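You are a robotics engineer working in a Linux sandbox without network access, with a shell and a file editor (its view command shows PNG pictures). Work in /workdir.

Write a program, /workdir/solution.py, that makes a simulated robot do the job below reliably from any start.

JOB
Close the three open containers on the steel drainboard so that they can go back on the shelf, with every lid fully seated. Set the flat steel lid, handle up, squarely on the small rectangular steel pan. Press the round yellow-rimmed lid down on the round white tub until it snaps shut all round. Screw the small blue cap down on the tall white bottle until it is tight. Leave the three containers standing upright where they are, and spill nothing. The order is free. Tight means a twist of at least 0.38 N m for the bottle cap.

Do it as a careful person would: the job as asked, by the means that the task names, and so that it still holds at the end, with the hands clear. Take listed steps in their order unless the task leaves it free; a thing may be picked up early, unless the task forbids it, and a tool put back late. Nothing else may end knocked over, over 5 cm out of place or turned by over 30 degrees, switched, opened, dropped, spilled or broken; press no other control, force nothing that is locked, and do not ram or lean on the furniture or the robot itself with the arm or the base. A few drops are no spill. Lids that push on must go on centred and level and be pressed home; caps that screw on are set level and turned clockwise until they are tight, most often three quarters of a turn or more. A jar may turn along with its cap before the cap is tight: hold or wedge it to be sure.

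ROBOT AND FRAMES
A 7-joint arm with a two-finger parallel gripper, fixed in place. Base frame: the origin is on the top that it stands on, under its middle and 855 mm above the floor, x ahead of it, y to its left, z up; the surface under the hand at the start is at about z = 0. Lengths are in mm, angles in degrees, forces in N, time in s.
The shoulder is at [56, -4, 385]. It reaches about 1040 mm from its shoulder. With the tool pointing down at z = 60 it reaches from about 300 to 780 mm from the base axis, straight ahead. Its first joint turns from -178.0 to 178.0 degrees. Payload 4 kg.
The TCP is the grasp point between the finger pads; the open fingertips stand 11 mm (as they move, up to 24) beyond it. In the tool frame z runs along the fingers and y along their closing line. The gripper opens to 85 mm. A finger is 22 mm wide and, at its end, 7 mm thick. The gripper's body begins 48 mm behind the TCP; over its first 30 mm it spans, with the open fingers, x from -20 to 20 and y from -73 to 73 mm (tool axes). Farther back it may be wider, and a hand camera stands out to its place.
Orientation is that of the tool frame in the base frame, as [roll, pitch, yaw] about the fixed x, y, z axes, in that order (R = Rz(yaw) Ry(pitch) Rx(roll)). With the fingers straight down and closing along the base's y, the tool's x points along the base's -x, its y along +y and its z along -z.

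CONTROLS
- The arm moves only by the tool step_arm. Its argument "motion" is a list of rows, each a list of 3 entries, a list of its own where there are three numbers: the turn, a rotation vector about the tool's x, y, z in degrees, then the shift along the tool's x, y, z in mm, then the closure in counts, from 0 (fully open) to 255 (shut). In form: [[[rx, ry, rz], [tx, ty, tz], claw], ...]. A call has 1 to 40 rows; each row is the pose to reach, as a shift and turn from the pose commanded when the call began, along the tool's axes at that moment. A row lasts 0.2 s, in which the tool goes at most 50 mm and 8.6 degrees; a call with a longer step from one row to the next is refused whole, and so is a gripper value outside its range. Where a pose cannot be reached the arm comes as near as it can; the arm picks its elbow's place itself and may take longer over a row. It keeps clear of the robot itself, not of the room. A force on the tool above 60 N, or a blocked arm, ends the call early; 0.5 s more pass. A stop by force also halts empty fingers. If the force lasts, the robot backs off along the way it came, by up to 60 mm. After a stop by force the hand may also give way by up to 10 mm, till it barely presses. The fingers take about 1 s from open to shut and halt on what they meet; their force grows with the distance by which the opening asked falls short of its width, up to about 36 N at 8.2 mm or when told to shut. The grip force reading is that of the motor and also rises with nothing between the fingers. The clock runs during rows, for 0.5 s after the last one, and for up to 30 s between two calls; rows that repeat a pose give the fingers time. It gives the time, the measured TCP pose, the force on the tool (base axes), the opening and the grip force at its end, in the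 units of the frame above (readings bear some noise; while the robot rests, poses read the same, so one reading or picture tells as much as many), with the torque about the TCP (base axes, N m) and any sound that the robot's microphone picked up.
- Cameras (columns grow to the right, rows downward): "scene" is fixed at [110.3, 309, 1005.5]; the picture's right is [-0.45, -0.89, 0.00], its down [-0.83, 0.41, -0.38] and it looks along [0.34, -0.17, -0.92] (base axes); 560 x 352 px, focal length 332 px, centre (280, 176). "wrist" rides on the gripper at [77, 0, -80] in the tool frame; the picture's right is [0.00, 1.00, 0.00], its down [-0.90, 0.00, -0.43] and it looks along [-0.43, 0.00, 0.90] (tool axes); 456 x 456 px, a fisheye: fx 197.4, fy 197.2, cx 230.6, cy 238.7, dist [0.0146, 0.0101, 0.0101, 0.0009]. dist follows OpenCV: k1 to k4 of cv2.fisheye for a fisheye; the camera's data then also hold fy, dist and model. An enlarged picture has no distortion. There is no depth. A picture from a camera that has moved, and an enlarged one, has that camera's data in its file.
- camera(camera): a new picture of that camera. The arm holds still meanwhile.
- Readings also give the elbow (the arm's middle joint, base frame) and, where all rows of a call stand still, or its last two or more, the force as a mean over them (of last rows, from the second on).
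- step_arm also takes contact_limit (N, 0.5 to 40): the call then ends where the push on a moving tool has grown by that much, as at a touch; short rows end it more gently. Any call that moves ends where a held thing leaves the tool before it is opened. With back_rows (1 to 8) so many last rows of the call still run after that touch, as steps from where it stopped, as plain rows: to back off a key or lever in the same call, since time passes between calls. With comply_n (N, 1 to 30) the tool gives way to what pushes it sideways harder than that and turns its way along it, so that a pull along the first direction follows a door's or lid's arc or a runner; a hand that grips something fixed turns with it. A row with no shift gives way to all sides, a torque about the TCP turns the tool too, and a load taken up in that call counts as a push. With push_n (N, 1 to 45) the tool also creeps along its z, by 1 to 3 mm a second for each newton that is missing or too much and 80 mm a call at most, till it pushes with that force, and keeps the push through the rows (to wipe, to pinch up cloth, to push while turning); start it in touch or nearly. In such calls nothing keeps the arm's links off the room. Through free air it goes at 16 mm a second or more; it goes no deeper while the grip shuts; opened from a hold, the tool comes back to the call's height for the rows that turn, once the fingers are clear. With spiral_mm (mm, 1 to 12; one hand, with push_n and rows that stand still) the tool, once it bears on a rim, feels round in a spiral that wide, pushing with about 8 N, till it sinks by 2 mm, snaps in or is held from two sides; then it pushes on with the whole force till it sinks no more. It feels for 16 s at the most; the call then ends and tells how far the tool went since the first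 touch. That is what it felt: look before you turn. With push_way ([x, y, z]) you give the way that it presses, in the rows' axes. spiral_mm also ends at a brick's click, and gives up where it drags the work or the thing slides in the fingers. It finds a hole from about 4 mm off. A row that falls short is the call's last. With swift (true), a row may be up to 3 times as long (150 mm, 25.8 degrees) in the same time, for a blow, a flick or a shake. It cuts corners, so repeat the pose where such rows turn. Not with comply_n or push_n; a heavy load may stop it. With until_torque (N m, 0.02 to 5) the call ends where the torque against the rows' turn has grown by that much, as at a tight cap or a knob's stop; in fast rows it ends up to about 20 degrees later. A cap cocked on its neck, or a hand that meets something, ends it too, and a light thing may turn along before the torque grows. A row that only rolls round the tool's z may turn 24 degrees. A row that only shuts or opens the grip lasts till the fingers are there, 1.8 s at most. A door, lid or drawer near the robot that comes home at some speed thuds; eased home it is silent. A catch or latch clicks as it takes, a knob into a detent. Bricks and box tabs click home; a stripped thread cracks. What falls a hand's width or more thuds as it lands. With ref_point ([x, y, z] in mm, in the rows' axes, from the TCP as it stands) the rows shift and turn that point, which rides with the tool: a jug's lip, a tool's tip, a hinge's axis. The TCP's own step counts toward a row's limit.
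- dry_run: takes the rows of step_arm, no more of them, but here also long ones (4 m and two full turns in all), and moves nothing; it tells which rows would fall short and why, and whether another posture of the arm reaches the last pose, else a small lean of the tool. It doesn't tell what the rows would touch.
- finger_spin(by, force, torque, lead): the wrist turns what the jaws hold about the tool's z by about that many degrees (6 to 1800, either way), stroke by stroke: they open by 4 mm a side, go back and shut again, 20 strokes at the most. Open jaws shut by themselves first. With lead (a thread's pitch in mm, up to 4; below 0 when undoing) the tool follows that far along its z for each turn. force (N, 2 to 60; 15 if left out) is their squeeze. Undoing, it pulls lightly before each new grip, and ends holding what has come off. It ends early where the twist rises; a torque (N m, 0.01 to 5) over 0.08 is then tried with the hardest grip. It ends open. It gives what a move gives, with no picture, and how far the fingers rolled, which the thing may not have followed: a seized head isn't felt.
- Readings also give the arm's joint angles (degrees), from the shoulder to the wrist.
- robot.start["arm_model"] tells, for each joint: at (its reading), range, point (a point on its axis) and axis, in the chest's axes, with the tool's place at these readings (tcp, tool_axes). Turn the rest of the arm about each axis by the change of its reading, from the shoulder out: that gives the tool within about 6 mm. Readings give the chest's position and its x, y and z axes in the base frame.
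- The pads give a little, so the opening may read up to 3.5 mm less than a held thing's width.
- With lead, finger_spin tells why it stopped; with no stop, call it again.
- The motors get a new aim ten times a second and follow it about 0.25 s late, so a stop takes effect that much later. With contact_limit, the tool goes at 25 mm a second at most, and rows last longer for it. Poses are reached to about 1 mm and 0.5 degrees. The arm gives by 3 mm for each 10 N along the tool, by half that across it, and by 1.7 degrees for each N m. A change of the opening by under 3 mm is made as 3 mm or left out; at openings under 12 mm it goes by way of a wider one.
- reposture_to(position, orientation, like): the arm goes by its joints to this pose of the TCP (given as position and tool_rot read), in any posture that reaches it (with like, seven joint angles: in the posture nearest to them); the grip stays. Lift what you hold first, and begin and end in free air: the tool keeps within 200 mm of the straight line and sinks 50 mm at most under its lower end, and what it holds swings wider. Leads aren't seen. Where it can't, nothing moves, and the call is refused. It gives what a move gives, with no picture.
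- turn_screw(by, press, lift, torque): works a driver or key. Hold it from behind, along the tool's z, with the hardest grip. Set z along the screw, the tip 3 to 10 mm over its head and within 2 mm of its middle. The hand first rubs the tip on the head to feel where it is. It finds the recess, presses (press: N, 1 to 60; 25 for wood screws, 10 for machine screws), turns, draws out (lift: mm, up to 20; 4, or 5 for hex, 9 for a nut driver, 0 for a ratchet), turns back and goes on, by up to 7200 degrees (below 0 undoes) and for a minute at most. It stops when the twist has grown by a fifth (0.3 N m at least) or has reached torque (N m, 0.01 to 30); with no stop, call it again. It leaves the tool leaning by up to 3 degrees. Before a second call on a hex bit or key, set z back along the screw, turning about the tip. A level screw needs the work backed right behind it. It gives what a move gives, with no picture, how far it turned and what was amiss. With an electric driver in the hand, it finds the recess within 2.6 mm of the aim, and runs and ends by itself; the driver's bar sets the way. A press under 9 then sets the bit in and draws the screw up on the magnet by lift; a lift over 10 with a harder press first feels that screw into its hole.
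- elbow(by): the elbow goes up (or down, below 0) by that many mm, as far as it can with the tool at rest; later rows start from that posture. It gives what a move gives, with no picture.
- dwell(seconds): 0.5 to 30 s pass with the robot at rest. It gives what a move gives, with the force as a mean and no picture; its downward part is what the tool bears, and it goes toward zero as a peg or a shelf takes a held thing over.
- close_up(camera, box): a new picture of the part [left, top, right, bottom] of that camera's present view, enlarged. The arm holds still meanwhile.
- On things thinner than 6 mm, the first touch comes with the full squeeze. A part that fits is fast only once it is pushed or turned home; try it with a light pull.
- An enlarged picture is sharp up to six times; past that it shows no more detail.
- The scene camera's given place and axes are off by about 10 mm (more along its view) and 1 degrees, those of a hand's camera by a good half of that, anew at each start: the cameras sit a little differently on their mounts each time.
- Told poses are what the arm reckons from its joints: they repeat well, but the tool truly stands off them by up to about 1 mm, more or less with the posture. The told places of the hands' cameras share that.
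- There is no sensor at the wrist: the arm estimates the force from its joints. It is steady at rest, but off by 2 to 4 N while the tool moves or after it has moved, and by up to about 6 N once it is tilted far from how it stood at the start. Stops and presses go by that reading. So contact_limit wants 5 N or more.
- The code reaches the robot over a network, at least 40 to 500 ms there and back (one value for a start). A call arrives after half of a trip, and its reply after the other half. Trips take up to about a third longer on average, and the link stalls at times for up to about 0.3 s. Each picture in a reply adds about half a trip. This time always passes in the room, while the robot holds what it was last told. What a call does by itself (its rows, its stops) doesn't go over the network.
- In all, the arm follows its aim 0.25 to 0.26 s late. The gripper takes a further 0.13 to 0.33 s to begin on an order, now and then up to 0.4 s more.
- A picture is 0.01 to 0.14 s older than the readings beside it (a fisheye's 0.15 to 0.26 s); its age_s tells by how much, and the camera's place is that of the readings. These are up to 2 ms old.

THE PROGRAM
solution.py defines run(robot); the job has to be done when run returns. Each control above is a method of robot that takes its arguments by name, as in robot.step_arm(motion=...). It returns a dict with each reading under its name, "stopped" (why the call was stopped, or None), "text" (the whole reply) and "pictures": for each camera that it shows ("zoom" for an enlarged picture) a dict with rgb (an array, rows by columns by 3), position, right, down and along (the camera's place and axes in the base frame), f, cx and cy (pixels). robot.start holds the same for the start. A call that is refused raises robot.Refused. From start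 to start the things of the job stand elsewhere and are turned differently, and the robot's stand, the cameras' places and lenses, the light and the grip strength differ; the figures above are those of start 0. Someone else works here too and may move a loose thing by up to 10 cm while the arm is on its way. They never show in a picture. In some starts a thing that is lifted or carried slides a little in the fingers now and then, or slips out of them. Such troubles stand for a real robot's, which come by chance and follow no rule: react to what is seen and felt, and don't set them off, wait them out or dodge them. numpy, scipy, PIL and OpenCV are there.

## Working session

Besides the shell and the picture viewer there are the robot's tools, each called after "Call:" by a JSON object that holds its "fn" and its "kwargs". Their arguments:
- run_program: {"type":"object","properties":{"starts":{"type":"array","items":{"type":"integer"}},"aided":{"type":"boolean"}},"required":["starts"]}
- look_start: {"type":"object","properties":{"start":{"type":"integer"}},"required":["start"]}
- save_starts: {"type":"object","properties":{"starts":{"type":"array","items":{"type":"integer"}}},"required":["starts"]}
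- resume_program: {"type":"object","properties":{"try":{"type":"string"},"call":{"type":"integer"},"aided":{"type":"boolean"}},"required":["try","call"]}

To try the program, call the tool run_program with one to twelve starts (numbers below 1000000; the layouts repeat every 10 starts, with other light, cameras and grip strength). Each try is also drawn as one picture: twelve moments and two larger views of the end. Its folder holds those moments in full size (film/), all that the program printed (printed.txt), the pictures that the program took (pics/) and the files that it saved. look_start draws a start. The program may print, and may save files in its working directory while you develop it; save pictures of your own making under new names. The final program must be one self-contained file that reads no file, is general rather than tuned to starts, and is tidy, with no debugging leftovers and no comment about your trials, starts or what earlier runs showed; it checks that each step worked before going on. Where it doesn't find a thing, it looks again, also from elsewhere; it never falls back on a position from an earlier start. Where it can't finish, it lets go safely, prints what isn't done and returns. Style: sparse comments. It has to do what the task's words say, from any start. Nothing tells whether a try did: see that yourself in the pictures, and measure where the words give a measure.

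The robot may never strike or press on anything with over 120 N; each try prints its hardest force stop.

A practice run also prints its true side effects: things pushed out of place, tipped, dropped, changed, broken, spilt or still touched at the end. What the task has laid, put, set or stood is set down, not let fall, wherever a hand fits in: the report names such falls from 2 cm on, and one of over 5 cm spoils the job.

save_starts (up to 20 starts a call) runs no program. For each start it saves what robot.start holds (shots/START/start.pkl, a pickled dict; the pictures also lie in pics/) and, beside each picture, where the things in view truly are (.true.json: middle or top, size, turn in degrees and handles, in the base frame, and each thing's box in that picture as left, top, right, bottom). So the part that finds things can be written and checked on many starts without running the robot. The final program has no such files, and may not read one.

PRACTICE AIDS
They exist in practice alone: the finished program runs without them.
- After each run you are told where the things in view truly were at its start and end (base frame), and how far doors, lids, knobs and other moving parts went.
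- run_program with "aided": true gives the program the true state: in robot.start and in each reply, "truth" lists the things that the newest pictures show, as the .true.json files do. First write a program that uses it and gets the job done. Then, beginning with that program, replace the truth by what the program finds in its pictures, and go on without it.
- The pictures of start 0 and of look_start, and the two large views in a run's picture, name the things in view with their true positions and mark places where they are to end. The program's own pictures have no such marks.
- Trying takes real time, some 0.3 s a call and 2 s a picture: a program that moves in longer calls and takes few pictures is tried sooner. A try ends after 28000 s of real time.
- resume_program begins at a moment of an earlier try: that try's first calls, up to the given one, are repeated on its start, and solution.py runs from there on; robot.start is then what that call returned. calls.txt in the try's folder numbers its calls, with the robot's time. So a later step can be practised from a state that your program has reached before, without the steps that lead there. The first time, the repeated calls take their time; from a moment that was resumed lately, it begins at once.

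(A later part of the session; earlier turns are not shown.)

View /workdir/runs/025_start1/film.png

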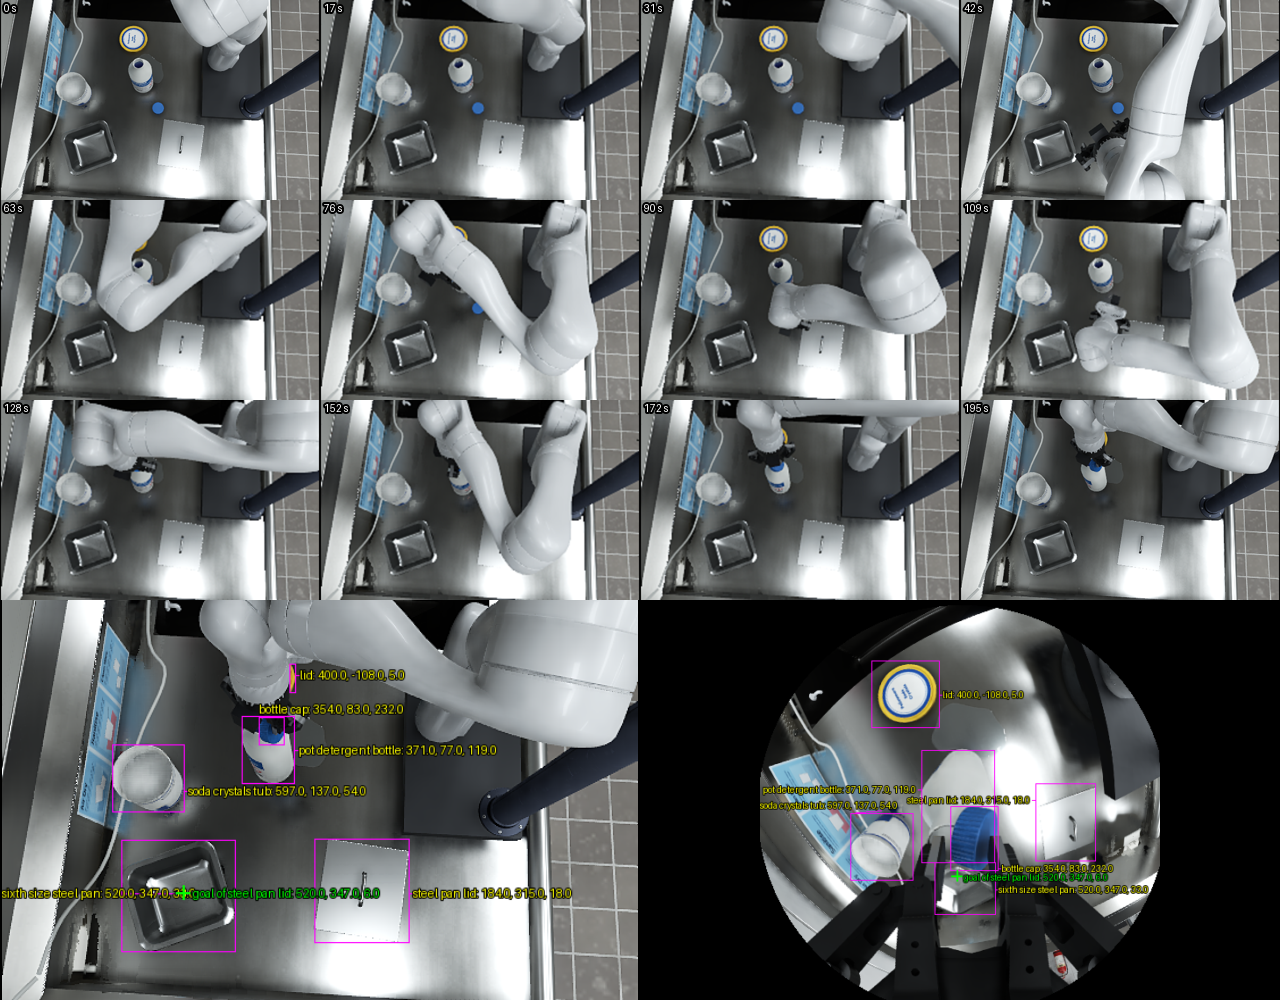

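```bash
cd /workdir && wc -l src/*.py dev/*.py && cat src/10_head.py src/20_kin.py src/30_view.py
```

```text
    63 src/10_head.py
    60 src/20_kin.py
   198 src/30_view.py
    81 src/40_space.py
    57 src/45_things.py
   164 src/50_arm.py
    68 src/60_eyes.py
   156 src/70_scout.py
   347 src/80_jobs.py
    71 dev/base.py
    25 dev/c1.py
     9 dev/c2.py
    20 dev/d1.py
    21 dev/d2.py
    16 dev/d3.py
    24 dev/d4.py
    19 dev/e1.py
    35 dev/e10.py
    28 dev/e2.py
    22 dev/e3.py
    25 dev/e4.py
    12 dev/e5.py
    31 dev/e6.py
    21 dev/e7.py
    22 dev/e8.py
    23 dev/e9.py
    34 dev/kin.py
     6 dev/l1.py
     1 dev/layouts.py
    31 dev/lib.py
    59 dev/mock.py
    11 dev/mont.py
    15 dev/n1.py
    30 dev/n2.py
    13 dev/o1.py
    13 dev/o2.py
    15 dev/o3.py
    47 dev/quick.py
    21 dev/r1.py
    22 dev/r2.py
    19 dev/r3.py
    54 dev/s1.py
     1 dev/startblob.py
    24 dev/top.py
    15 dev/v1.py
    62 dev/wrap.py
    28 dev/x1.py
    32 dev/x2.py
    40 dev/x3.py
    21 dev/x4.py
    35 dev/x5.py
  2267 total
"""Closes the steel pan, the soda tub and the detergent bottle on the drainboard."""
from contextlib import suppress
from dataclasses import dataclass, replace

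import cv2
import numpy as np
from scipy.ndimage import gaussian_filter1d
from scipy.optimize import least_squares
from scipy.signal import fftconvolve
from scipy.spatial.transform import Rotation

UP = np.array([0.0, 0.0, 1.0])
ALL_ROUND = np.arange(0, 360, 15)


class Trouble(Exception):
    """A step did not work out."""


class NoRoom(Trouble):
    """The arm cannot get there."""


class Moved(Trouble):
    """A thing is not where it just was."""


def turn(axis, degrees):
    return Rotation.from_euler(axis, degrees, degrees=True).as_matrix()


def heading(degrees):
    return turn("z", degrees)[:, 0]


def bearing(v):
    return float(np.degrees(np.arctan2(v[1], v[0])))


def wrap(degrees, period=360.0):
    return (degrees + period / 2) % period - period / 2


def at(xy, z):
    return np.array([xy[0], xy[1], z], float)


def apart(a, b):
    return float(np.hypot(a[0] - b[0], a[1] - b[1]))


def downward(yaw):
    """Fingers down; the hand camera lies opposite to the heading yaw."""
    return turn("z", yaw) @ np.diag([-1.0, 1.0, -1.0])


def sideways(yaw, side, pitch=0.0):
    """Fingers along the heading yaw, one above the other; side is the sign of the tool's y."""
    frame = turn("z", yaw) @ turn("y", pitch)
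    y, z = side * frame[:, 2], frame[:, 0]
    return np.column_stack([np.cross(y, z), y, z])


class Kinematics:
    """The arm's geometry, for many postures at once."""

    def __init__(self, start):
        model = start["arm_model"]
        chest, origin = np.array(start["chest axes"]).T, np.array(start["chest position"])
        self.rest, self.limits = np.array(model["at"]), np.array(model["range"])
        self.points = np.array(model["point"]) @ chest.T + origin
        axes = np.array(model["axis"]) @ chest.T
        self.axes = axes / np.linalg.norm(axes, axis=1, keepdims=True)
        self.tcp = chest @ model["tcp"] + origin
        self.tool = Rotation.from_matrix(chest @ np.array(model["tool_axes"]).T).as_matrix()

    def forward(self, joints):
        rot, shift = np.tile(np.eye(3), (len(joints), 1, 1)), np.zeros((len(joints), 3))
        points, axes = [], []
        for point, axis, angle in zip(self.points, self.axes, np.radians(joints - self.rest).T):
            points.append(rot @ point + shift)
            axes.append(rot @ axis)
            cross, angle = np.cross(np.eye(3), axis), angle[:, None, None]
            rot = rot @ (np.eye(3) + np.sin(angle) * cross + (1 - np.cos(angle)) * (cross @ cross))
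            shift = points[-1] - rot @ point
        return rot @ self.tcp + shift, rot @ self.tool, np.stack(points, 1), np.stack(axes, 1)

    def inverse(self, joints, position, rotation, rounds):
        """Least joint change to the poses; also tells which were reached."""
        for _ in range(rounds):
            tcp, tool, points, axes = self.forward(joints)
            twist = Rotation.from_matrix(rotation @ tool.transpose(0, 2, 1)).as_rotvec()
            error = np.hstack([(position - tcp) / 300, twist])
            jac = np.concatenate([np.cross(axes, tcp[:, None] - points) / 300, axes], 2)
            step = jac @ np.linalg.solve(jac.transpose(0, 2, 1) @ jac + 1e-3 * np.eye(6), error[..., None])
            step = np.degrees(step[..., 0])
            step *= 25 / np.maximum(25, np.abs(step).max(1, keepdims=True))
            joints = np.clip(joints + step, *self.limits.T)
        return joints, np.linalg.norm(error, axis=1) < 0.01

    def leeway(self, joints):
        return np.minimum(joints - self.limits[:, 0], self.limits[:, 1] - joints).min(1)

    def balls(self, joints, hand):
        """Centres and radii of balls that cover the arm; the hand's come last."""
        tcp, tool, points, _ = self.forward(joints)
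        shoulder, elbow, wrist = points[:, 1], points[:, 3], points[:, 5]
        links = [shoulder + (elbow - shoulder) * k for k in np.linspace(0, 1, 7)]
        links += [elbow + (wrist - elbow) * k for k in np.linspace(1 / 6, 1, 6)]
        centres = np.concatenate([np.stack(links, 1), tcp[:, None] + hand[:, :3] @ tool.transpose(0, 2, 1)], 1)
        return centres, np.r_[[58] * 7, [50] * 6, hand[:, 3]], tool


def hand_balls(width):
    """Rows of x, y, z and radius in the tool frame: wrist, cameras, then fingers."""
    balls = [(0, 0, -250, 48), (0, 0, -190, 48), (0, 0, -135, 44), (0, 0, -90, 42),
             (55, 25, -175, 30), (55, -25, -175, 30), (55, 0, -120, 28), (77, 0, -92, 28)]
    tip = 24.5 - 13.5 * (width / 85) ** 2.5
    for y, z, radius in ((42 + width / 8, -62, 22), (20 + 0.42 * width, tip - 50, 18), (4 + width / 2, tip - 14, 13)):
        balls += [(0, y, z, radius), (0, -y, z, radius)]
    return np.array(balls, float)


def brightness(rgb):
    return np.log(rgb.mean(-1) + 12)


def yellowness(rgb):
    return (np.minimum(rgb[..., 0], rgb[..., 1]) - rgb[..., 2]) / (rgb.mean(-1) + 60) * 2


def blueness(rgb):
    return (rgb[..., 2] - rgb[..., 0]) / (rgb.mean(-1) + 60) * 2


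class View:
    """A picture with its camera."""

    def __init__(self, picture):
        self.picture = picture
        self.rgb = picture["rgb"].astype(np.float32)
        self.fisheye = picture.get("model") == "fisheye"
        self.focal = np.array([picture["f"], picture.get("fy", picture["f"])])
        self.centre = np.array([picture["cx"], picture["cy"]]) - 0.5
        self.visible = np.ones(self.rgb.shape[:2], np.float32)
        self.mount(np.zeros(6))

    def mount(self, error):
        """Corrects the camera's told place by a shift (mm) and a turn (degrees) in its own axes."""
        told = np.array([self.picture[key] for key in ("right", "down", "along")], float).T
        self.place = self.picture["position"] + told @ error[:3]
        self.axes = told @ Rotation.from_rotvec(error[3:], degrees=True).as_matrix()
        return self

    def bend(self, angle):
        return angle * np.polyval([*self.picture["dist"][::-1], 1], angle ** 2)

    def project(self, points):
        local = (points - self.place) @ self.axes
        off = np.hypot(local[..., 0], local[..., 1]) + 1e-9
        if self.fisheye:
            scale = self.bend(np.arctan2(off, local[..., 2])) / off
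        else:
            scale = 1 / np.maximum(local[..., 2], 1e-3)
        return self.centre + self.focal * local[..., :2] * scale[..., None]

    def rays(self, pixels):
        flat = (pixels - self.centre) / self.focal
        off = np.hypot(flat[..., 0], flat[..., 1])[..., None] + 1e-9
        table = np.linspace(0, 1.6, 400)
        angle = np.interp(off, self.bend(table), table) if self.fisheye else np.arctan(off)
        return np.concatenate([flat / off * np.sin(angle), np.cos(angle)], -1) @ self.axes.T

    def cast(self, pixels, z):
        rays = self.rays(pixels)
        return self.place + rays * ((z - self.place[2]) / rays[..., 2])[..., None]

    def hide(self, centres, radii):
        """Masks what these balls cover, and the fisheye's dark border."""
        rows, columns = self.visible.shape
        rays = self.rays(np.dstack(np.meshgrid(np.arange(columns), np.arange(rows))))
        if self.fisheye:
            self.visible[rays @ self.axes[:, 2] < 0.47] = 0
        for offset, radius in zip(centres - self.place, radii):
            if offset @ offset > (radius + 15) ** 2:
                self.visible[rays @ offset > np.sqrt(offset @ offset - radius ** 2)] = 0
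        return self

    def sample(self, points):
        """Colours at a grid of points, and which of them can be seen."""
        pixels = np.clip(self.project(points), -9, 9999).astype(np.float32)
        return (cv2.remap(self.rgb, pixels, None, cv2.INTER_LINEAR, borderMode=cv2.BORDER_REPLICATE),
                cv2.remap(self.visible, pixels, None, cv2.INTER_NEAREST))


@dataclass
class Outline:
    """A level edge of a thing. Points and normals are complex numbers in the thing's own frame.

    The tone rises along the normals; an outline that is not signed may show either way round.
    """

    points: np.ndarray
    normals: np.ndarray
    z: float
    tone: object = brightness
    signed: bool = True
    weight: float = 1.0


def circle(radius, z, rises=-1, **more):
    around = np.exp(2j * np.pi * np.arange(120) / 120)
    return Outline(radius * around, rises * around, z, **more)


def lines(ends, z, **more):
    """Straight edges whose tone rises to their left."""
    points = [np.linspace(a, b, int(abs(b - a) / 3) + 2) for a, b in ends]
    normals = [np.full(len(row), 1j * (b - a) / abs(b - a)) for row, (a, b) in zip(points, ends)]
    return Outline(np.concatenate(points), np.concatenate(normals), z, **more)


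def oblong(half, z, corner=0.0, rises=-1, **more):
    x, y = half
    ends = [(complex(x, corner - y), complex(x, y - corner)), (complex(x - corner, y), complex(corner - x, y))]
    return lines([(sign * a, sign * b)[::-rises] for a, b in ends for sign in (1, -1)], z, **more)


def edge_field(views, grid, outline):
    """Edge directions in the outline's plane, as complex numbers averaged over the views."""
    points = np.dstack([grid.real, grid.imag, np.full(grid.shape, outline.z)])
    total, seen = 0, 0.5
    for view in views:
        rgb, visible = view.sample(points)
        down, across = np.gradient(cv2.GaussianBlur(outline.tone(rgb), (0, 0), 1.0))
        slope, visible = across + 1j * down, cv2.erode(visible, np.ones((5, 5)))
        size = np.abs(slope) + 1e-9
        total = total + visible * (slope / size) ** (1 if outline.signed else 2) * size / (size + 0.04)
        seen = seen + visible
    return total / seen


def match(views, outlines, middle, reach, step, angles=(0.0,), bonus=None):
    """The best (x, y, angle) of the outlines within reach of the middle, and its score."""
    pad = int(max(np.abs(outline.points).max() for outline in outlines) / step) + 2
    ticks = np.arange(-int(reach / step) - pad, int(reach / step) + pad + 1) * step
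    grid = complex(*middle[:2]) + ticks[None] + 1j * ticks[:, None]
    fields = [edge_field(views, grid, outline) for outline in outlines]
    places = grid[pad:-pad, pad:-pad]
    extra = 0 if bonus is None else bonus(places)
    best = (-np.inf, None)
    for angle in angles:
        spin, score = np.exp(1j * np.radians(angle)), 0
        for outline, field in zip(outlines, fields):
            kernel = np.zeros((2 * pad + 1, 2 * pad + 1), complex)
            cells = pad + pad * 1j - outline.points * spin / step
            normals = np.conj(outline.normals * spin) ** (1 if outline.signed else 2)
            np.add.at(kernel, (np.rint(cells.imag).astype(int), np.rint(cells.real).astype(int)), normals)
            score = score + fftconvolve(field, kernel, "valid").real * outline.weight / len(cells)
        score = score / sum(outline.weight for outline in outlines) + extra
        if score.max() > best[0]:
            place = places.flat[score.argmax()]
            best = (score.max(), np.array([place.real, place.imag, angle]))
    return best[1], best[0]


def trace(view, outline, pose, reach):
    """Pixels of the clearest edge within reach of the outline's points, where there is one."""
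    spin = np.exp(1j * np.radians(pose[2]))
    points, normals = complex(*pose[:2]) + outline.points * spin, outline.normals * spin
    offsets = np.arange(-reach - 2, reach + 2, 0.2)
    grid = points[:, None] + normals[:, None] * offsets
    rgb, visible = view.sample(np.dstack([grid.real, grid.imag, np.full(grid.shape, outline.z)]))
    slope = gaussian_filter1d(outline.tone(rgb), 3, axis=1, order=1)[:, 10:-10] * 5
    slope = slope if outline.signed else np.abs(slope)
    edge = points + normals * offsets[10 + slope.argmax(1)]
    edge = edge[visible.all(1) & (slope.max(1) > max(0.03, 0.25 * np.percentile(slope.max(1), 75)))]
    return view.project(np.column_stack([edge.real, edge.imag, np.full(len(edge), outline.z)]))


def pale_body(views, profile, places):
    """How well a white body with these (radius, height) pairs, top first, shows at each place."""
    def tones(view, spots, z):
        rgb, visible = view.sample(np.dstack([spots.real, spots.imag, np.full(spots.shape, z)]))
        return np.where(blueness(rgb) > 0.9, 190, rgb.min(-1)) + 12, visible

    flanks, seen, core = 0, 0.3 * len(profile), 0
    for radius, z in profile:
        for view in views:
            across = 1j * np.exp(1j * np.angle(places - complex(*view.place[:2])))
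            offsets = (5 - radius, radius - 5, -radius - 6, radius + 6)
            tone, visible = map(np.array, zip(*(tones(view, places + across * offset, z) for offset in offsets)))
            flanks = flanks + visible.min(0) * np.tanh(np.log(tone[:2].min(0) / tone[2:]) / 0.3).mean(0)
            seen = seen + visible.min(0)
    for radius, z in profile[:3]:
        tone, visible = map(np.array, zip(*(tones(view, places, z) for view in views)))
        darkest = np.where(visible > 0, tone, 255).min(0) * np.minimum(visible.sum(0) / min(3, len(views)), 1)
        size = int(1.4 * radius / abs(places[0, 1] - places[0, 0])) | 1
        core = core + cv2.blur(np.float32(darkest), (size, size)) / 255 / 3
    return flanks / seen + core


def offsets_from(outline, pose, points):
    """How far the points lie off the outline, along its normals."""
    local = (points[:, 0] + 1j * points[:, 1] - complex(*pose[:2])) * np.exp(-1j * np.radians(pose[2]))
    nearest = np.abs(local[:, None] - outline.points).argmin(1)
    return ((local - outline.points[nearest]) * np.conj(outline.normals[nearest])).real


def fit(view, outlines, pose, reach=2.5):
    """Refines a pose; also gives the share of the outlines that was found in place."""
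    edges = [view.cast(trace(view, outline, pose, reach), outline.z) for outline in outlines]

    def misses(guess):
        return np.concatenate([offsets_from(*pair) for pair in zip(outlines, [guess] * len(edges), edges)]
                              + [(guess - pose) * 0.03])

    result = least_squares(misses, pose, loss="cauchy", f_scale=0.7)
    return result.x, (np.abs(result.fun[:-3]) < 1.2).sum() / sum(len(outline.points) for outline in outlines)
```

```bash
cd /workdir && cat src/40_space.py src/45_things.py src/50_arm.py
```

```text
# The fixed surroundings as boxes (low corner, high corner) in the room frame: its origin is the
# basin's back corner at the drainboard, x points to the back wall and y away from the basin.
SINK_LENGTH, SINK_WIDTH, SINK_DIVIDER = 698.0, 425.0, 30.0
BOARD_MIDDLE, BOARD_REACH = (-290, 360, 0), 480
FAR = 3000
FURNITURE = np.array([
    [(-FAR, 0, -FAR), (FAR, FAR, 0)],                                # drainboard
    [(-FAR, -FAR, -FAR), (FAR, -SINK_WIDTH, 0)],                     # divider and beyond
    [(-FAR, -FAR, -FAR), (-SINK_LENGTH, FAR, 30)],                   # front rim
    [(-FAR, -FAR, -FAR), (FAR, FAR, -200)],                          # floor of the basin
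    [(-30, -FAR, -FAR), (FAR, FAR, 12)],                             # back ledge with the hose
    [(42, -FAR, -FAR), (FAR, FAR, 175)],                             # back upstand
    [(70, -FAR, -FAR), (FAR, FAR, 215)],
    [(99, -FAR, -FAR), (FAR, FAR, FAR)],                             # wall
    [(-FAR, 726, -FAR), (FAR, FAR, 215)],                            # side upstand
    [(-208, -FAR, 720), (FAR, FAR, FAR)],                            # shelf
    [(-150, 600, 650), (FAR, 700, FAR)],                             # its bracket
    [(-30, 600, 580), (FAR, 700, FAR)],
    [(-165, -400, -FAR), (FAR, -100, 260)],                          # taps and spout
], float)
STAND = np.array([(-110, -190, -FAR), (120, 200, 100)], float)
STAND_POSTS = [(-55, 155, 45, FAR), (60, 0, 55, 330)]
WANTED_GAP, MAY_STRAY, TALLEST = 45.0, 100.0, 245.0


def box_gaps(points, boxes):
    outside = np.maximum(boxes[:, 0] - points[..., None, :], points[..., None, :] - boxes[:, 1])
    return np.linalg.norm(np.maximum(outside, 0), axis=-1) + np.minimum(outside.max(-1), 0)


def post_gaps(points, posts):
    """Distances to upright cylinders given as rows of x, y, radius and top."""
    posts = np.array(posts, float)
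    aside = np.linalg.norm(points[..., None, :2] - posts[:, :2], axis=-1) - posts[:, 2]
    above = points[..., None, 2] - posts[:, 3]
    return np.hypot(np.maximum(aside, 0), np.maximum(above, 0)) + np.minimum(np.maximum(aside, above), 0)


class Space:
    """Where the room and the loose things are; poses are (x, y, angle)."""

    def __init__(self, things):
        self.room, self.things, self.surveyed = None, list(things), False

    def to_room(self, points):
        return (points - at(self.room, 0)) @ turn("z", self.room[2])

    def to_base(self, points):
        return np.asarray(points) @ turn("z", self.room[2]).T + at(self.room, 0)

    def posts(self, skip=()):
        if not self.surveyed:
            return [(*self.to_base(BOARD_MIDDLE)[:2], BOARD_REACH, TALLEST)]
        return [(*thing.pose[:2], radius, top + thing.foot) for thing in self.things
                if thing not in skip for radius, top in thing.bulk]

    def gaps(self, centres, radii, skip):
        """Clearances of the arm's balls from everything, one row for each posture."""
        size, outer = radii[:, None], centres[:, 7:]
        parts = [box_gaps(self.to_room(centres), FURNITURE) - size,
                 post_gaps(centres, self.posts(skip) + STAND_POSTS[:1]) - size,
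                 post_gaps(outer, STAND_POSTS[1:]) - size[7:],
                 box_gaps(outer, STAND[None]) - size[7:],
                 np.linalg.norm(centres[:, 13:, None] - centres[:, None, :6], axis=-1) - size[13:] - radii[:6]]
        return np.hstack([part.reshape(len(centres), -1) for part in parts])

    def trespass(self, centres, radii, skip):
        """How deep the arm is in the room that a thing would take if it had been moved."""
        widened = np.add(self.posts(skip), (0, 0, MAY_STRAY, 10))
        return np.maximum(radii[:, None] - post_gaps(centres, widened), 0).max(1).sum(1)

    def vacant(self, places, thing):
        """Whether the thing could be at these places (complex numbers)."""
        x, y, _ = np.moveaxis(self.to_room(np.dstack([places.real, places.imag, 0 * places.real])), -1, 0)
        free = (-SINK_LENGTH < x) & (x < 20) & (0 < y) & (y < 700)
        for other in self.things:
            if other.pose is not None and other not in (thing, thing.on):
                free &= np.abs(places - complex(*other.pose[:2])) > 0.75 * (other.radius + thing.radius)
        return free


@dataclass(eq=False)
class Thing:
    """A loose thing, with its looks from afar (rough) and from straight above (fine).

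    Bulk (cylinders that hold it) and body (its white wall) are pairs of radius and height.
    """

    name: str
    radius: float
    top: float
    bulk: list
    rough: list
    fine: list
    least_score: float
    ranges: tuple
    body: tuple = ()
    square: bool = False
    seat: float = 0.0
    pose: np.ndarray = None
    on: "Thing" = None

    @property
    def foot(self):
        return self.on.seat if self.on else 0.0

    @property
    def summit(self):
        return at(self.pose, self.foot + self.top)

    @property
    def span(self):
        return max(np.abs(outline.points).max() for outline in self.fine)

    def raised(self, outlines):
        return [replace(outline, z=outline.z + self.foot) for outline in outlines]


def make_things():
    """The things in the order in which they are looked for: the plainest to see come first."""
    rings = [circle(58.2, 9.5, tone=yellowness), circle(48.2, 9.5, 1, tone=yellowness)]
    lid = Thing("yellow lid", 59, 9.5, [(59, 10)], rings, rings, 0.35, (220, 280, 360))
    cap = Thing("blue cap", 22.5, 18, [(23, 18)], [circle(22.5, 12, tone=blueness)],
                [circle(22.4, 18, tone=blueness)], 0.35, (190, 250, 350))
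    tub = Thing("tub", 55, 107, [(60, 112)], [circle(55, 107)], [circle(55.2, 107, signed=False)], 0.38,
                (210, 270, 330), body=((55, 105), (54, 90), (53, 70), (51, 40), (49, 15)), seat=101.5)
    rim = oblong((88, 81), 65, 20, signed=False)
    pan = Thing("pan", 81, 65, [(112, 68)], [rim, oblong((76.5, 69.5), 65, 14, signed=False)],
                [rim, oblong((77.5, 70.5), 65, 16, 1)], 0.3, (260, 320, 380), square=True, seat=65)
    plate = Thing("steel lid", 80, 3.5, [(40, 36)],
                  [oblong((87, 80), 3.5), lines([(-30 + 5j, 30 + 5j), (30 - 5j, -30 - 5j)], 28, weight=0.5)],
                  [oblong((87, 80), 3.5, signed=False)], 0.28, (240, 300, 360), square=True)
    bottle = Thing("bottle", 40, 238, [(42, 205), (24, 242)], [circle(17, 238), circle(40, 170)],
                   [circle(16, 214, 1), circle(40, 172)], 0.38, (140, 170, 210), seat=224.5,
                   body=((17, 222), (29, 195), (40, 170), (40, 140), (40, 110), (40, 80), (40, 50), (40, 20)))
    return lid, cap, tub, pan, plate, bottle


NO_LOAD = np.zeros((0, 4))


def between(start, end, share):
    """Poses (positions, rotations) part of the way from start to end."""
    twist = Rotation.from_matrix(np.swapaxes(start[1], -1, -2) @ end[1]).as_rotvec()
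    return start[0] + (end[0] - start[0]) * share, start[1] @ Rotation.from_rotvec(twist * share).as_matrix()


def steps(start, end, step, twist):
    angle = np.degrees(Rotation.from_matrix(np.swapaxes(start[1], -1, -2) @ end[1]).magnitude())
    return max(1, int(np.ceil(max(np.max(np.linalg.norm(end[0] - start[0], axis=-1)) / step, np.max(angle) / twist))))


class Arm:
    """Moves the hand and keeps the newest readings."""

    def __init__(self, robot, space):
        self.robot, self.space = robot, space
        self.kinematics = Kinematics(robot.start)
        self.random = np.random.default_rng(0)
        self.opening = 85.0
        self.load, self.level_axis = NO_LOAD, None
        self.read(robot.start)

    def read(self, reply):
        self.position = np.array(reply["position"], float)
        self.rotation = turn("xyz", reply["tool_rot"])
        self.joints = np.array(reply["joint angles"], float)
        self.force = np.array(reply.get("mean force", reply["wrist_force"]), float)
        self.torque, self.width = np.array(reply["wrist_torque"], float), reply["width"]
        self.stopped, self.text = reply.get("stopped"), reply["text"]

    def move(self, position=None, rotation=None, opening=None, step=35.0, twist=8.0, hold=1, **options):
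        """Goes straight to the pose; tells whether it was stopped on the way."""
        if opening is not None:
            self.opening = opening
        claw = int(round(255 * (1 - self.opening / 85)))
        goal = (self.position if position is None else position, self.rotation if rotation is None else rotation)
        while True:
            here = (self.position, self.rotation)
            count = steps(here, goal, step, twist)
            rows = []
            for k in ([*range(1, count + 1)] + [count] * hold)[:40]:
                place, frame = between(here, goal, k / count)
                rows.append([Rotation.from_matrix(here[1].T @ frame).as_rotvec(degrees=True).tolist(),
                             ((place - here[0]) @ here[1]).tolist(), claw])
            self.read(self.robot.step_arm(motion=rows, **options))
            if self.stopped or count <= 40:
                return bool(self.stopped)
            if steps((self.position, self.rotation), goal, step, twist) >= count:
                raise Trouble("the arm gets no nearer to its aim")

    def go(self, position=None, rotation=None, opening=None, **options):
        """A move through free air that has to arrive."""
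        for _ in range(3):
            if self.move(position, rotation, opening, **options):
                raise Trouble(f"the arm was stopped: {self.stopped}")
            miss = 0 if position is None else np.linalg.norm(self.position - position)
            if miss < 0.6:
                break
        if miss > 3:
            raise Trouble("the arm did not reach its aim")

    def feel_to(self, position, **options):
        """Goes slowly to a place close to things."""
        self.go(position, contact_limit=10, **options)

    def touch(self, lowest):
        """Goes down till the hand meets something; tells whether it did."""
        return self.move(at(self.position, lowest), step=1.0, contact_limit=5)

    def rise(self, height):
        if self.position[2] < height - 5:
            self.move(at(self.position, height))

    def crowding(self, joints, hand, skip=()):
        """A cost for being near to things, and the least clearance."""
        centres, radii, tool = self.kinematics.balls(joints, hand)
        gaps = self.space.gaps(centres, radii, skip)
        cost = (np.maximum(WANTED_GAP - gaps, 0) ** 2).sum(1) / 100 + self.space.trespass(centres, radii, skip) / 25
        if self.level_axis is not None:
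            cost += 60 * (1 - tool[:, 2] @ self.level_axis)
        return cost, gaps.min(1)

    def plan(self, paths, bias=0.0, skip=(), opening=None):
        """Picks the best of some paths (lists of poses), and a posture to begin it in."""
        kinematics, tries = self.kinematics, max(24, 900 // len(paths))
        hand = hand_balls(self.opening if opening is None else opening)
        which = np.repeat(np.arange(len(paths)), tries)
        spread = np.resize([0] + [25, 60, 90] * (tries // 3), tries)[np.arange(len(which)) % tries, None]
        joints = np.clip(self.joints + spread * self.random.normal(size=(len(which), 7)), *kinematics.limits.T)
        legs = [tuple(np.array([path[k][part] for path in paths]) for part in (0, 1)) for k in range(len(paths[0]))]
        joints, usable = kinematics.inverse(joints, legs[0][0][which], legs[0][1][which], 30)
        first, worst = joints, np.zeros(len(which))
        cost = np.abs(joints - self.joints).sum(1) / 40 + (np.zeros(len(paths)) + bias)[which]
        for start, end in zip(legs[:1] + legs, legs):
            count = steps(start, end, 30, 15)
            shape = (np.vstack([hand, self.load]), ()) if start is end else (hand, skip)
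            for k in range(1, count + 1):
                which, joints, first, cost, worst = (a[usable] for a in (which, joints, first, cost, worst))
                if not len(which):
                    raise NoRoom("no room for the arm")
                positions, rotations = between(start, end, k / count)
                moved, usable = kinematics.inverse(joints, positions[which], rotations[which], 3)
                crowding, gap = self.crowding(moved, *shape)
                leeway = kinematics.leeway(moved)
                worst = np.maximum(worst, crowding + np.maximum(25 - leeway, 0) ** 2 / 15)
                cost += np.abs(moved - joints).sum(1) / 80
                usable &= (gap > -2) & (leeway > 3)
                joints = moved
        if not usable.any():
            raise NoRoom("no room for the arm")
        best = np.argmin(np.where(usable, cost + worst, np.inf))
        return which[best], first[best]

    def route(self, goal):
        """Postures that lead clear of everything to the goal."""
        hand = np.vstack([hand_balls(self.opening), self.load])
        count = int(np.abs(goal - self.joints).max() / 15) + 3
        shares = np.linspace(0, 1, count, endpoint=False)[:, None]
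        allowed = min(8, self.crowding(np.array([self.joints, goal]), hand)[1].min() - 3)
        best = mean = self.joints + (goal - self.joints) * np.array([[1 / 3], [2 / 3]])
        spread = np.full((2, 7), 3 + np.abs(goal - self.joints).max() / 5)
        for attempt in range(24):
            vias = np.clip(mean + spread * self.random.normal(size=(60, 2, 7)), *self.kinematics.limits.T)
            vias[0] = best
            knots = np.concatenate([np.tile(self.joints, (60, 1, 1)), vias, np.tile(goal, (60, 1, 1))], 1)
            legs = np.diff(knots, axis=1)
            postures = knots[:, :3, None] + legs[:, :, None] * shares
            crowding, gap = (a.reshape(60, 3, count) for a in self.crowding(postures.reshape(-1, 7), hand))
            length = np.linalg.norm(legs, axis=2)
            order = np.argsort((length * (1 + crowding.mean(2) / 4)).sum(1) + 300 * (gap.min((1, 2)) < allowed))
            best, mean, spread = vias[order[0]], vias[order[:8]].mean(0), vias[order[:8]].std(0) + 2
            if gap[order[0]].min() >= allowed and (attempt >= 6 or crowding[order[0]].max() < 1):
                return knots[order[0]]
            if attempt % 8 == 7:
                spread += 30
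        raise NoRoom("no free way for the arm")

    def travel(self, paths, **options):
        """Goes to the first pose of the best path and returns that path's index."""
        index, goal = self.plan(paths, **options)
        knots = self.route(goal)
        if np.abs(np.diff(knots, 2, axis=0)).max() < 1e-6:
            knots = knots[[0, -1]]
        for start, end in zip(knots, knots[1:]):
            count = int(np.abs(end - start).max() / 35) + 1
            for k in range(1, count + 1):
                self.reposture(start + (end - start) * k / count)
        self.go(*paths[index][0])
        return index

    def reposture(self, joints):
        position, rotation = (part[0] for part in self.kinematics.forward(joints[None])[:2])
        angles = Rotation.from_matrix(rotation).as_euler("xyz", degrees=True)
        try:
            self.read(self.robot.reposture_to(position=position.tolist(), orientation=angles.tolist(), like=joints.tolist()))
        except self.robot.Refused:
            self.move(position, rotation)
        if self.stopped:
            raise Trouble(f"the arm was stopped: {self.stopped}")
```

```bash
cd /workdir && cat src/60_eyes.py src/70_scout.py
```

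```text
ROOM_OUTLINES = [
    lines([(-SINK_LENGTH, 0)], 0, weight=2),
    lines([(0, -SINK_WIDTH * 1j), (-SINK_WIDTH * 1j, -SINK_LENGTH - SINK_WIDTH * 1j),
           (-SINK_LENGTH - SINK_WIDTH * 1j, -SINK_LENGTH),
           (-SINK_LENGTH - (SINK_WIDTH + SINK_DIVIDER) * 1j, -(SINK_WIDTH + SINK_DIVIDER) * 1j)], 0, weight=2),
    lines([(42 + 48j, 42 + 418j)], 125, tone=blueness),                                  # the poster
    lines([(32 + 48j, 52 + 48j), (52 + 418j, 32 + 418j)], 65, tone=blueness, weight=0.7),
    lines([(42 - 400j, 42 + 700j)], 145, signed=False),                                  # the upstands
    lines([(-SINK_LENGTH + 726j, 42 + 726j)], 210, signed=False),
]
STAND_BALLS = np.array([(x, y, 60, 85) for x in (-50, 60) for y in (-130, 0, 140)]
                       + [(60, 0, z, 60) for z in (150, 250, 330)]
                       + [(-55, 155, z, 40) for z in range(100, 900, 40)], float)


class Eyes:
    """Takes pictures and finds things in them."""

    def __init__(self, robot, arm):
        self.robot, self.arm, self.space = robot, arm, arm.space
        self.error = np.zeros(6)
        self.lens = robot.start["pictures"]["wrist"]
        self.offset = (self.lens["position"] - arm.position) @ arm.rotation
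        self.axes = {key: self.lens[key] @ arm.rotation for key in ("right", "down", "along")}

    def on_hand(self, picture):
        """The picture as seen from where the hand is now."""
        pose = {key: self.arm.rotation @ axis for key, axis in self.axes.items()}
        pose["position"] = self.arm.position + self.arm.rotation @ self.offset
        return View({**picture, **pose}).mount(self.error)

    def view(self, picture, camera):
        """A wide picture with the robot masked out."""
        view = self.on_hand(picture) if camera == "wrist" else View(picture)
        hand = np.vstack([hand_balls(self.arm.width), self.arm.load])
        centres, radii, _ = self.arm.kinematics.balls(self.arm.joints[None], hand)
        return view.hide(centres[0], radii + 6).hide(STAND_BALLS[:, :3], STAND_BALLS[:, 3])

    def look(self):
        return self.view(self.robot.camera(camera="wrist")["pictures"]["wrist"], "wrist")

    def close_up(self, point, radius):
        """An enlarged picture of the ball around this point."""
        wide = self.on_hand(self.lens)
        half = wide.focal[0] * np.arctan(radius / np.linalg.norm(point - wide.place))
        middle = np.clip(wide.project(point), half, len(wide.rgb) - half)
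        reply = self.robot.close_up(camera="wrist", box=[int(v) for v in (*(middle - half), *(middle + half))])
        return self.on_hand(reply["pictures"]["zoom"])

    def find_room(self, views):
        """A first estimate; the robot stands on the front part of the drainboard."""
        found = [match(views, ROOM_OUTLINES, turn("z", angle) @ (550, -350, 0), 360, 16, [angle])
                 for angle in range(-90, 91, 3)]
        self.space.room = max(found, key=lambda result: result[1])[0]
        self.refine_room(views)

    def refine_room(self, views):
        room = self.space.room
        self.space.room = match(views, ROOM_OUTLINES, room, 60, 5, room[2] + np.arange(-4, 4.1, 0.5))[0]

    def refine_edge(self, view):
        """Shifts the room so that the basin's edge lies where this view shows it."""
        points = view.cast(trace(view, lines([(-420, -160)], 0), self.space.room, 20), 0)
        if len(points) < 25:
            raise Trouble("the basin's edge is not to be seen")
        self.space.room[:2] = self.space.to_base((0, np.median(self.space.to_room(points)[:, 1]), 0))[:2]


# Place of the hand (room frame), yaw and lean for each view of the board.
SURVEY = [((-340, 520, 400), -20, 25), ((-340, 290, 400), 0, 25), ((-340, 60, 400), 20, 25),
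          ((-260, 130, 330), 90, 0), ((-240, 370, 320), 90, 0), ((-260, 590, 320), 90, 0)]
CAMERA_OUT, CAMERA_BACK = 77.0, 80.0


def overlook(thing, yaw, distance, aside=0.0):
    """The pose that has the hand camera at that distance above the thing, or somewhat aside of it."""
    return thing.summit + (distance - CAMERA_BACK) * UP + (CAMERA_OUT + aside) * heading(yaw), downward(yaw)


def descents(thing, heights, yaws=ALL_ROUND):
    """Paths that begin with a view of the thing and come down on it through these heights."""
    views = [overlook(thing, yaw, distance) for distance in thing.ranges for yaw in yaws]
    return [[(place, tool)] + [(at(thing.pose, z), tool) for z in (place[2], *heights)] for place, tool in views]


class Scout:
    """Carries the hand camera about and keeps the poses of the things true."""

    def __init__(self, arm, eyes, bottle):
        self.arm, self.eyes, self.space, self.bottle = arm, eyes, arm.space, bottle
        self.views, self.misses, self.calibrated = [], [], False

    def survey(self):
        """Looks over the whole board and finds everything anew."""
        space, yaws = self.space, np.arange(-45, 46, 15)
        self.arm.rise(330)
        self.views, space.surveyed = [], False
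        for place, yaw, lean in SURVEY:
            tools = [downward(space.room[2] + yaw + more) @ turn("y", -lean) for more in yaws]
            with suppress(NoRoom):
                self.arm.travel([[(space.to_base(place), tool)] for tool in tools], bias=np.abs(yaws) / 4)
                self.views.append(self.eyes.look())
        if len(self.views) < 3:
            raise Trouble("too few views of the board")
        if not self.calibrated:
            self.eyes.refine_room(self.views)
        self.search()

    def search(self):
        covered = {thing.on: thing for thing in self.space.things if thing.on}
        former = {thing: thing.pose for thing in covered}
        for thing in self.space.things:
            thing.pose = None
        for thing in self.space.things:
            if thing not in covered:
                angles = np.arange(0, 180, 6) if thing.square else (0.0,)
                thing.pose = match(self.views, thing.raised(thing.rough), self.space.to_base(BOARD_MIDDLE),
                                   BOARD_REACH, 5, angles, self.likelihood(thing, self.views))[0]
                if thing.on:
                    thing.on.pose = former[thing.on] if apart(former[thing.on], thing.pose) < 25 else thing.pose
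        self.space.surveyed = True

    def likelihood(self, thing, views=()):
        def bonus(places):
            score = -2.0 * ~self.space.vacant(places, thing)
            if views:
                score -= sum(0.25 * (np.abs(places - complex(*pose[:2])) < 40) for who, pose in self.misses if who is thing)
            return score + (pale_body(views, thing.body, places) if views and thing.body else 0)
        return bonus

    def calibrate(self, lid):
        """Finds how the hand camera sits, from views all round the yellow lid."""
        yaw, views, edges = None, [], []
        for more, distances in ((0, (400,)), (0, lid.ranges), (120, lid.ranges), (240, lid.ranges), (200, (400,))):
            yaws = ALL_ROUND if yaw is None else yaw + more + np.arange(-30, 31, 15)
            with suppress(NoRoom):
                paths = [[overlook(lid, a, distance)] for distance in distances for a in yaws]
                index = self.arm.travel(paths, bias=np.repeat(distances, len(yaws)) / 15)
                yaw = yaws[index] if yaw is None else yaw
                views.append(self.eyes.close_up(lid.summit, 90))
                pose, score = match(views[-1:], lid.fine, lid.pose, 40, 2)
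                if score < lid.least_score:
                    self.misses.append((lid, lid.pose))
                    raise Trouble("the yellow lid is not where it was seen")
                lid.pose = pose
                edges += [(views[-1], outline, trace(views[-1], outline, pose, 5)) for outline in lid.fine]

        def misfit(guess):
            misses = [offsets_from(outline, (*guess[6:], 0), view.mount(guess[:6]).cast(pixels, outline.z))
                      for view, outline, pixels in edges]
            return np.r_[np.concatenate(misses), guess[:3] / 2, guess[3:6] * 5]

        result = least_squares(misfit, np.r_[np.zeros(6), lid.pose[:2]], loss="soft_l1")
        if len(views) < 4 or np.abs(result.fun[:-6]).mean() > 0.6:
            raise Trouble("the views of the yellow lid do not agree")
        self.eyes.error = result.x[:6]
        self.eyes.refine_room([view.mount(self.eyes.error) for view in self.views])
        self.eyes.refine_edge(min(self.views, key=lambda view: self.space.to_room(view.place)[1]))
        self.search()
        self.calibrated = True

    def sight(self, thing, reach, strictness=1.0):
        """The thing's pose as seen from where the hand is, if it is within reach of the known one."""
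        view = self.eyes.look() if reach > 40 else self.eyes.close_up(thing.summit, thing.span + 20)
        angles = (0.0,)
        if thing.square:
            near = np.arange(-9, 9.1, 1.5)
            angles = thing.pose[2] + (np.arange(-90, 90, 3) if reach > 40 else np.r_[near, near + 90])
        outlines = thing.raised(thing.fine)
        pose, score = match([view], outlines, thing.pose, reach, 1.5 + reach // 100, angles, self.likelihood(thing))
        pose, share = fit(view, outlines, pose)
        if score > strictness * thing.least_score and share > strictness * 0.65:
            return pose * (1, 1, thing.square)

    def approach(self, thing, make_paths, bias=0.0, strictness=1.0, **options):
        """Goes to the start of the best path, looks at the thing from there and gives the path for its true pose."""
        missed, wary = [], thing is not self.bottle and thing.on is not self.bottle
        for _ in range(6):
            paths = make_paths()
            starts = np.array([path[0][0] for path in paths])
            shunned = sum(np.linalg.norm(starts - place, axis=1) < 90 for place in missed)
            index = self.arm.travel(paths, bias=bias + starts[:, 2] / 20 + 40 * shunned, **options)
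            pose = self.sight(thing, 30, strictness)
            seen = pose is not None
            pose = pose if seen else self.sight(thing, 115, 0.7 * strictness)
            if pose is None:
                missed.append(starts[index])
                if len(missed) == 2:
                    break
                continue
            steady = seen and apart(pose, thing.pose) < 14 and abs(pose[2] - thing.pose[2]) < 12
            if thing.on and apart(pose, thing.pose) > 30:
                thing.on.pose = pose
            thing.pose = pose
            if steady and wary and self.bottle_strayed(paths[index]):
                wary = False
                self.find(self.bottle)
            elif steady:
                return make_paths()[index]
        self.misses.append((thing, thing.pose))
        raise Trouble(f"the {thing.name} is not where it was seen")

    def find(self, thing):
        self.approach(thing, lambda: [path[:1] for path in descents(thing, ())])

    def bottle_strayed(self, path):
        """Whether the bottle, which tips at a touch, seems to have been moved close to this path."""
        bottle, hand = self.bottle, hand_balls(self.arm.opening)
        gaps = [post_gaps(place + hand[:, :3] @ tool.T, [(*bottle.pose[:2], bottle.radius + MAY_STRAY, bottle.top)])
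                - hand[:, 3:] for place, tool in path]
        if len(path) == 1 or np.min(gaps) > 0:
            return False
        views = [self.eyes.look()]
        there, around = (match(views, bottle.rough, bottle.pose, reach, 4, bonus=self.likelihood(bottle, views))[1]
                         for reach in (16, 108))
        return around > there + 0.15

    def confirm(self, thing):
        """A last look from close by."""
        pose = self.sight(thing, 12, 0.4)
        if pose is None or apart(pose, thing.pose) > 6:
            raise Moved(f"the {thing.name} is no longer in its place")
```

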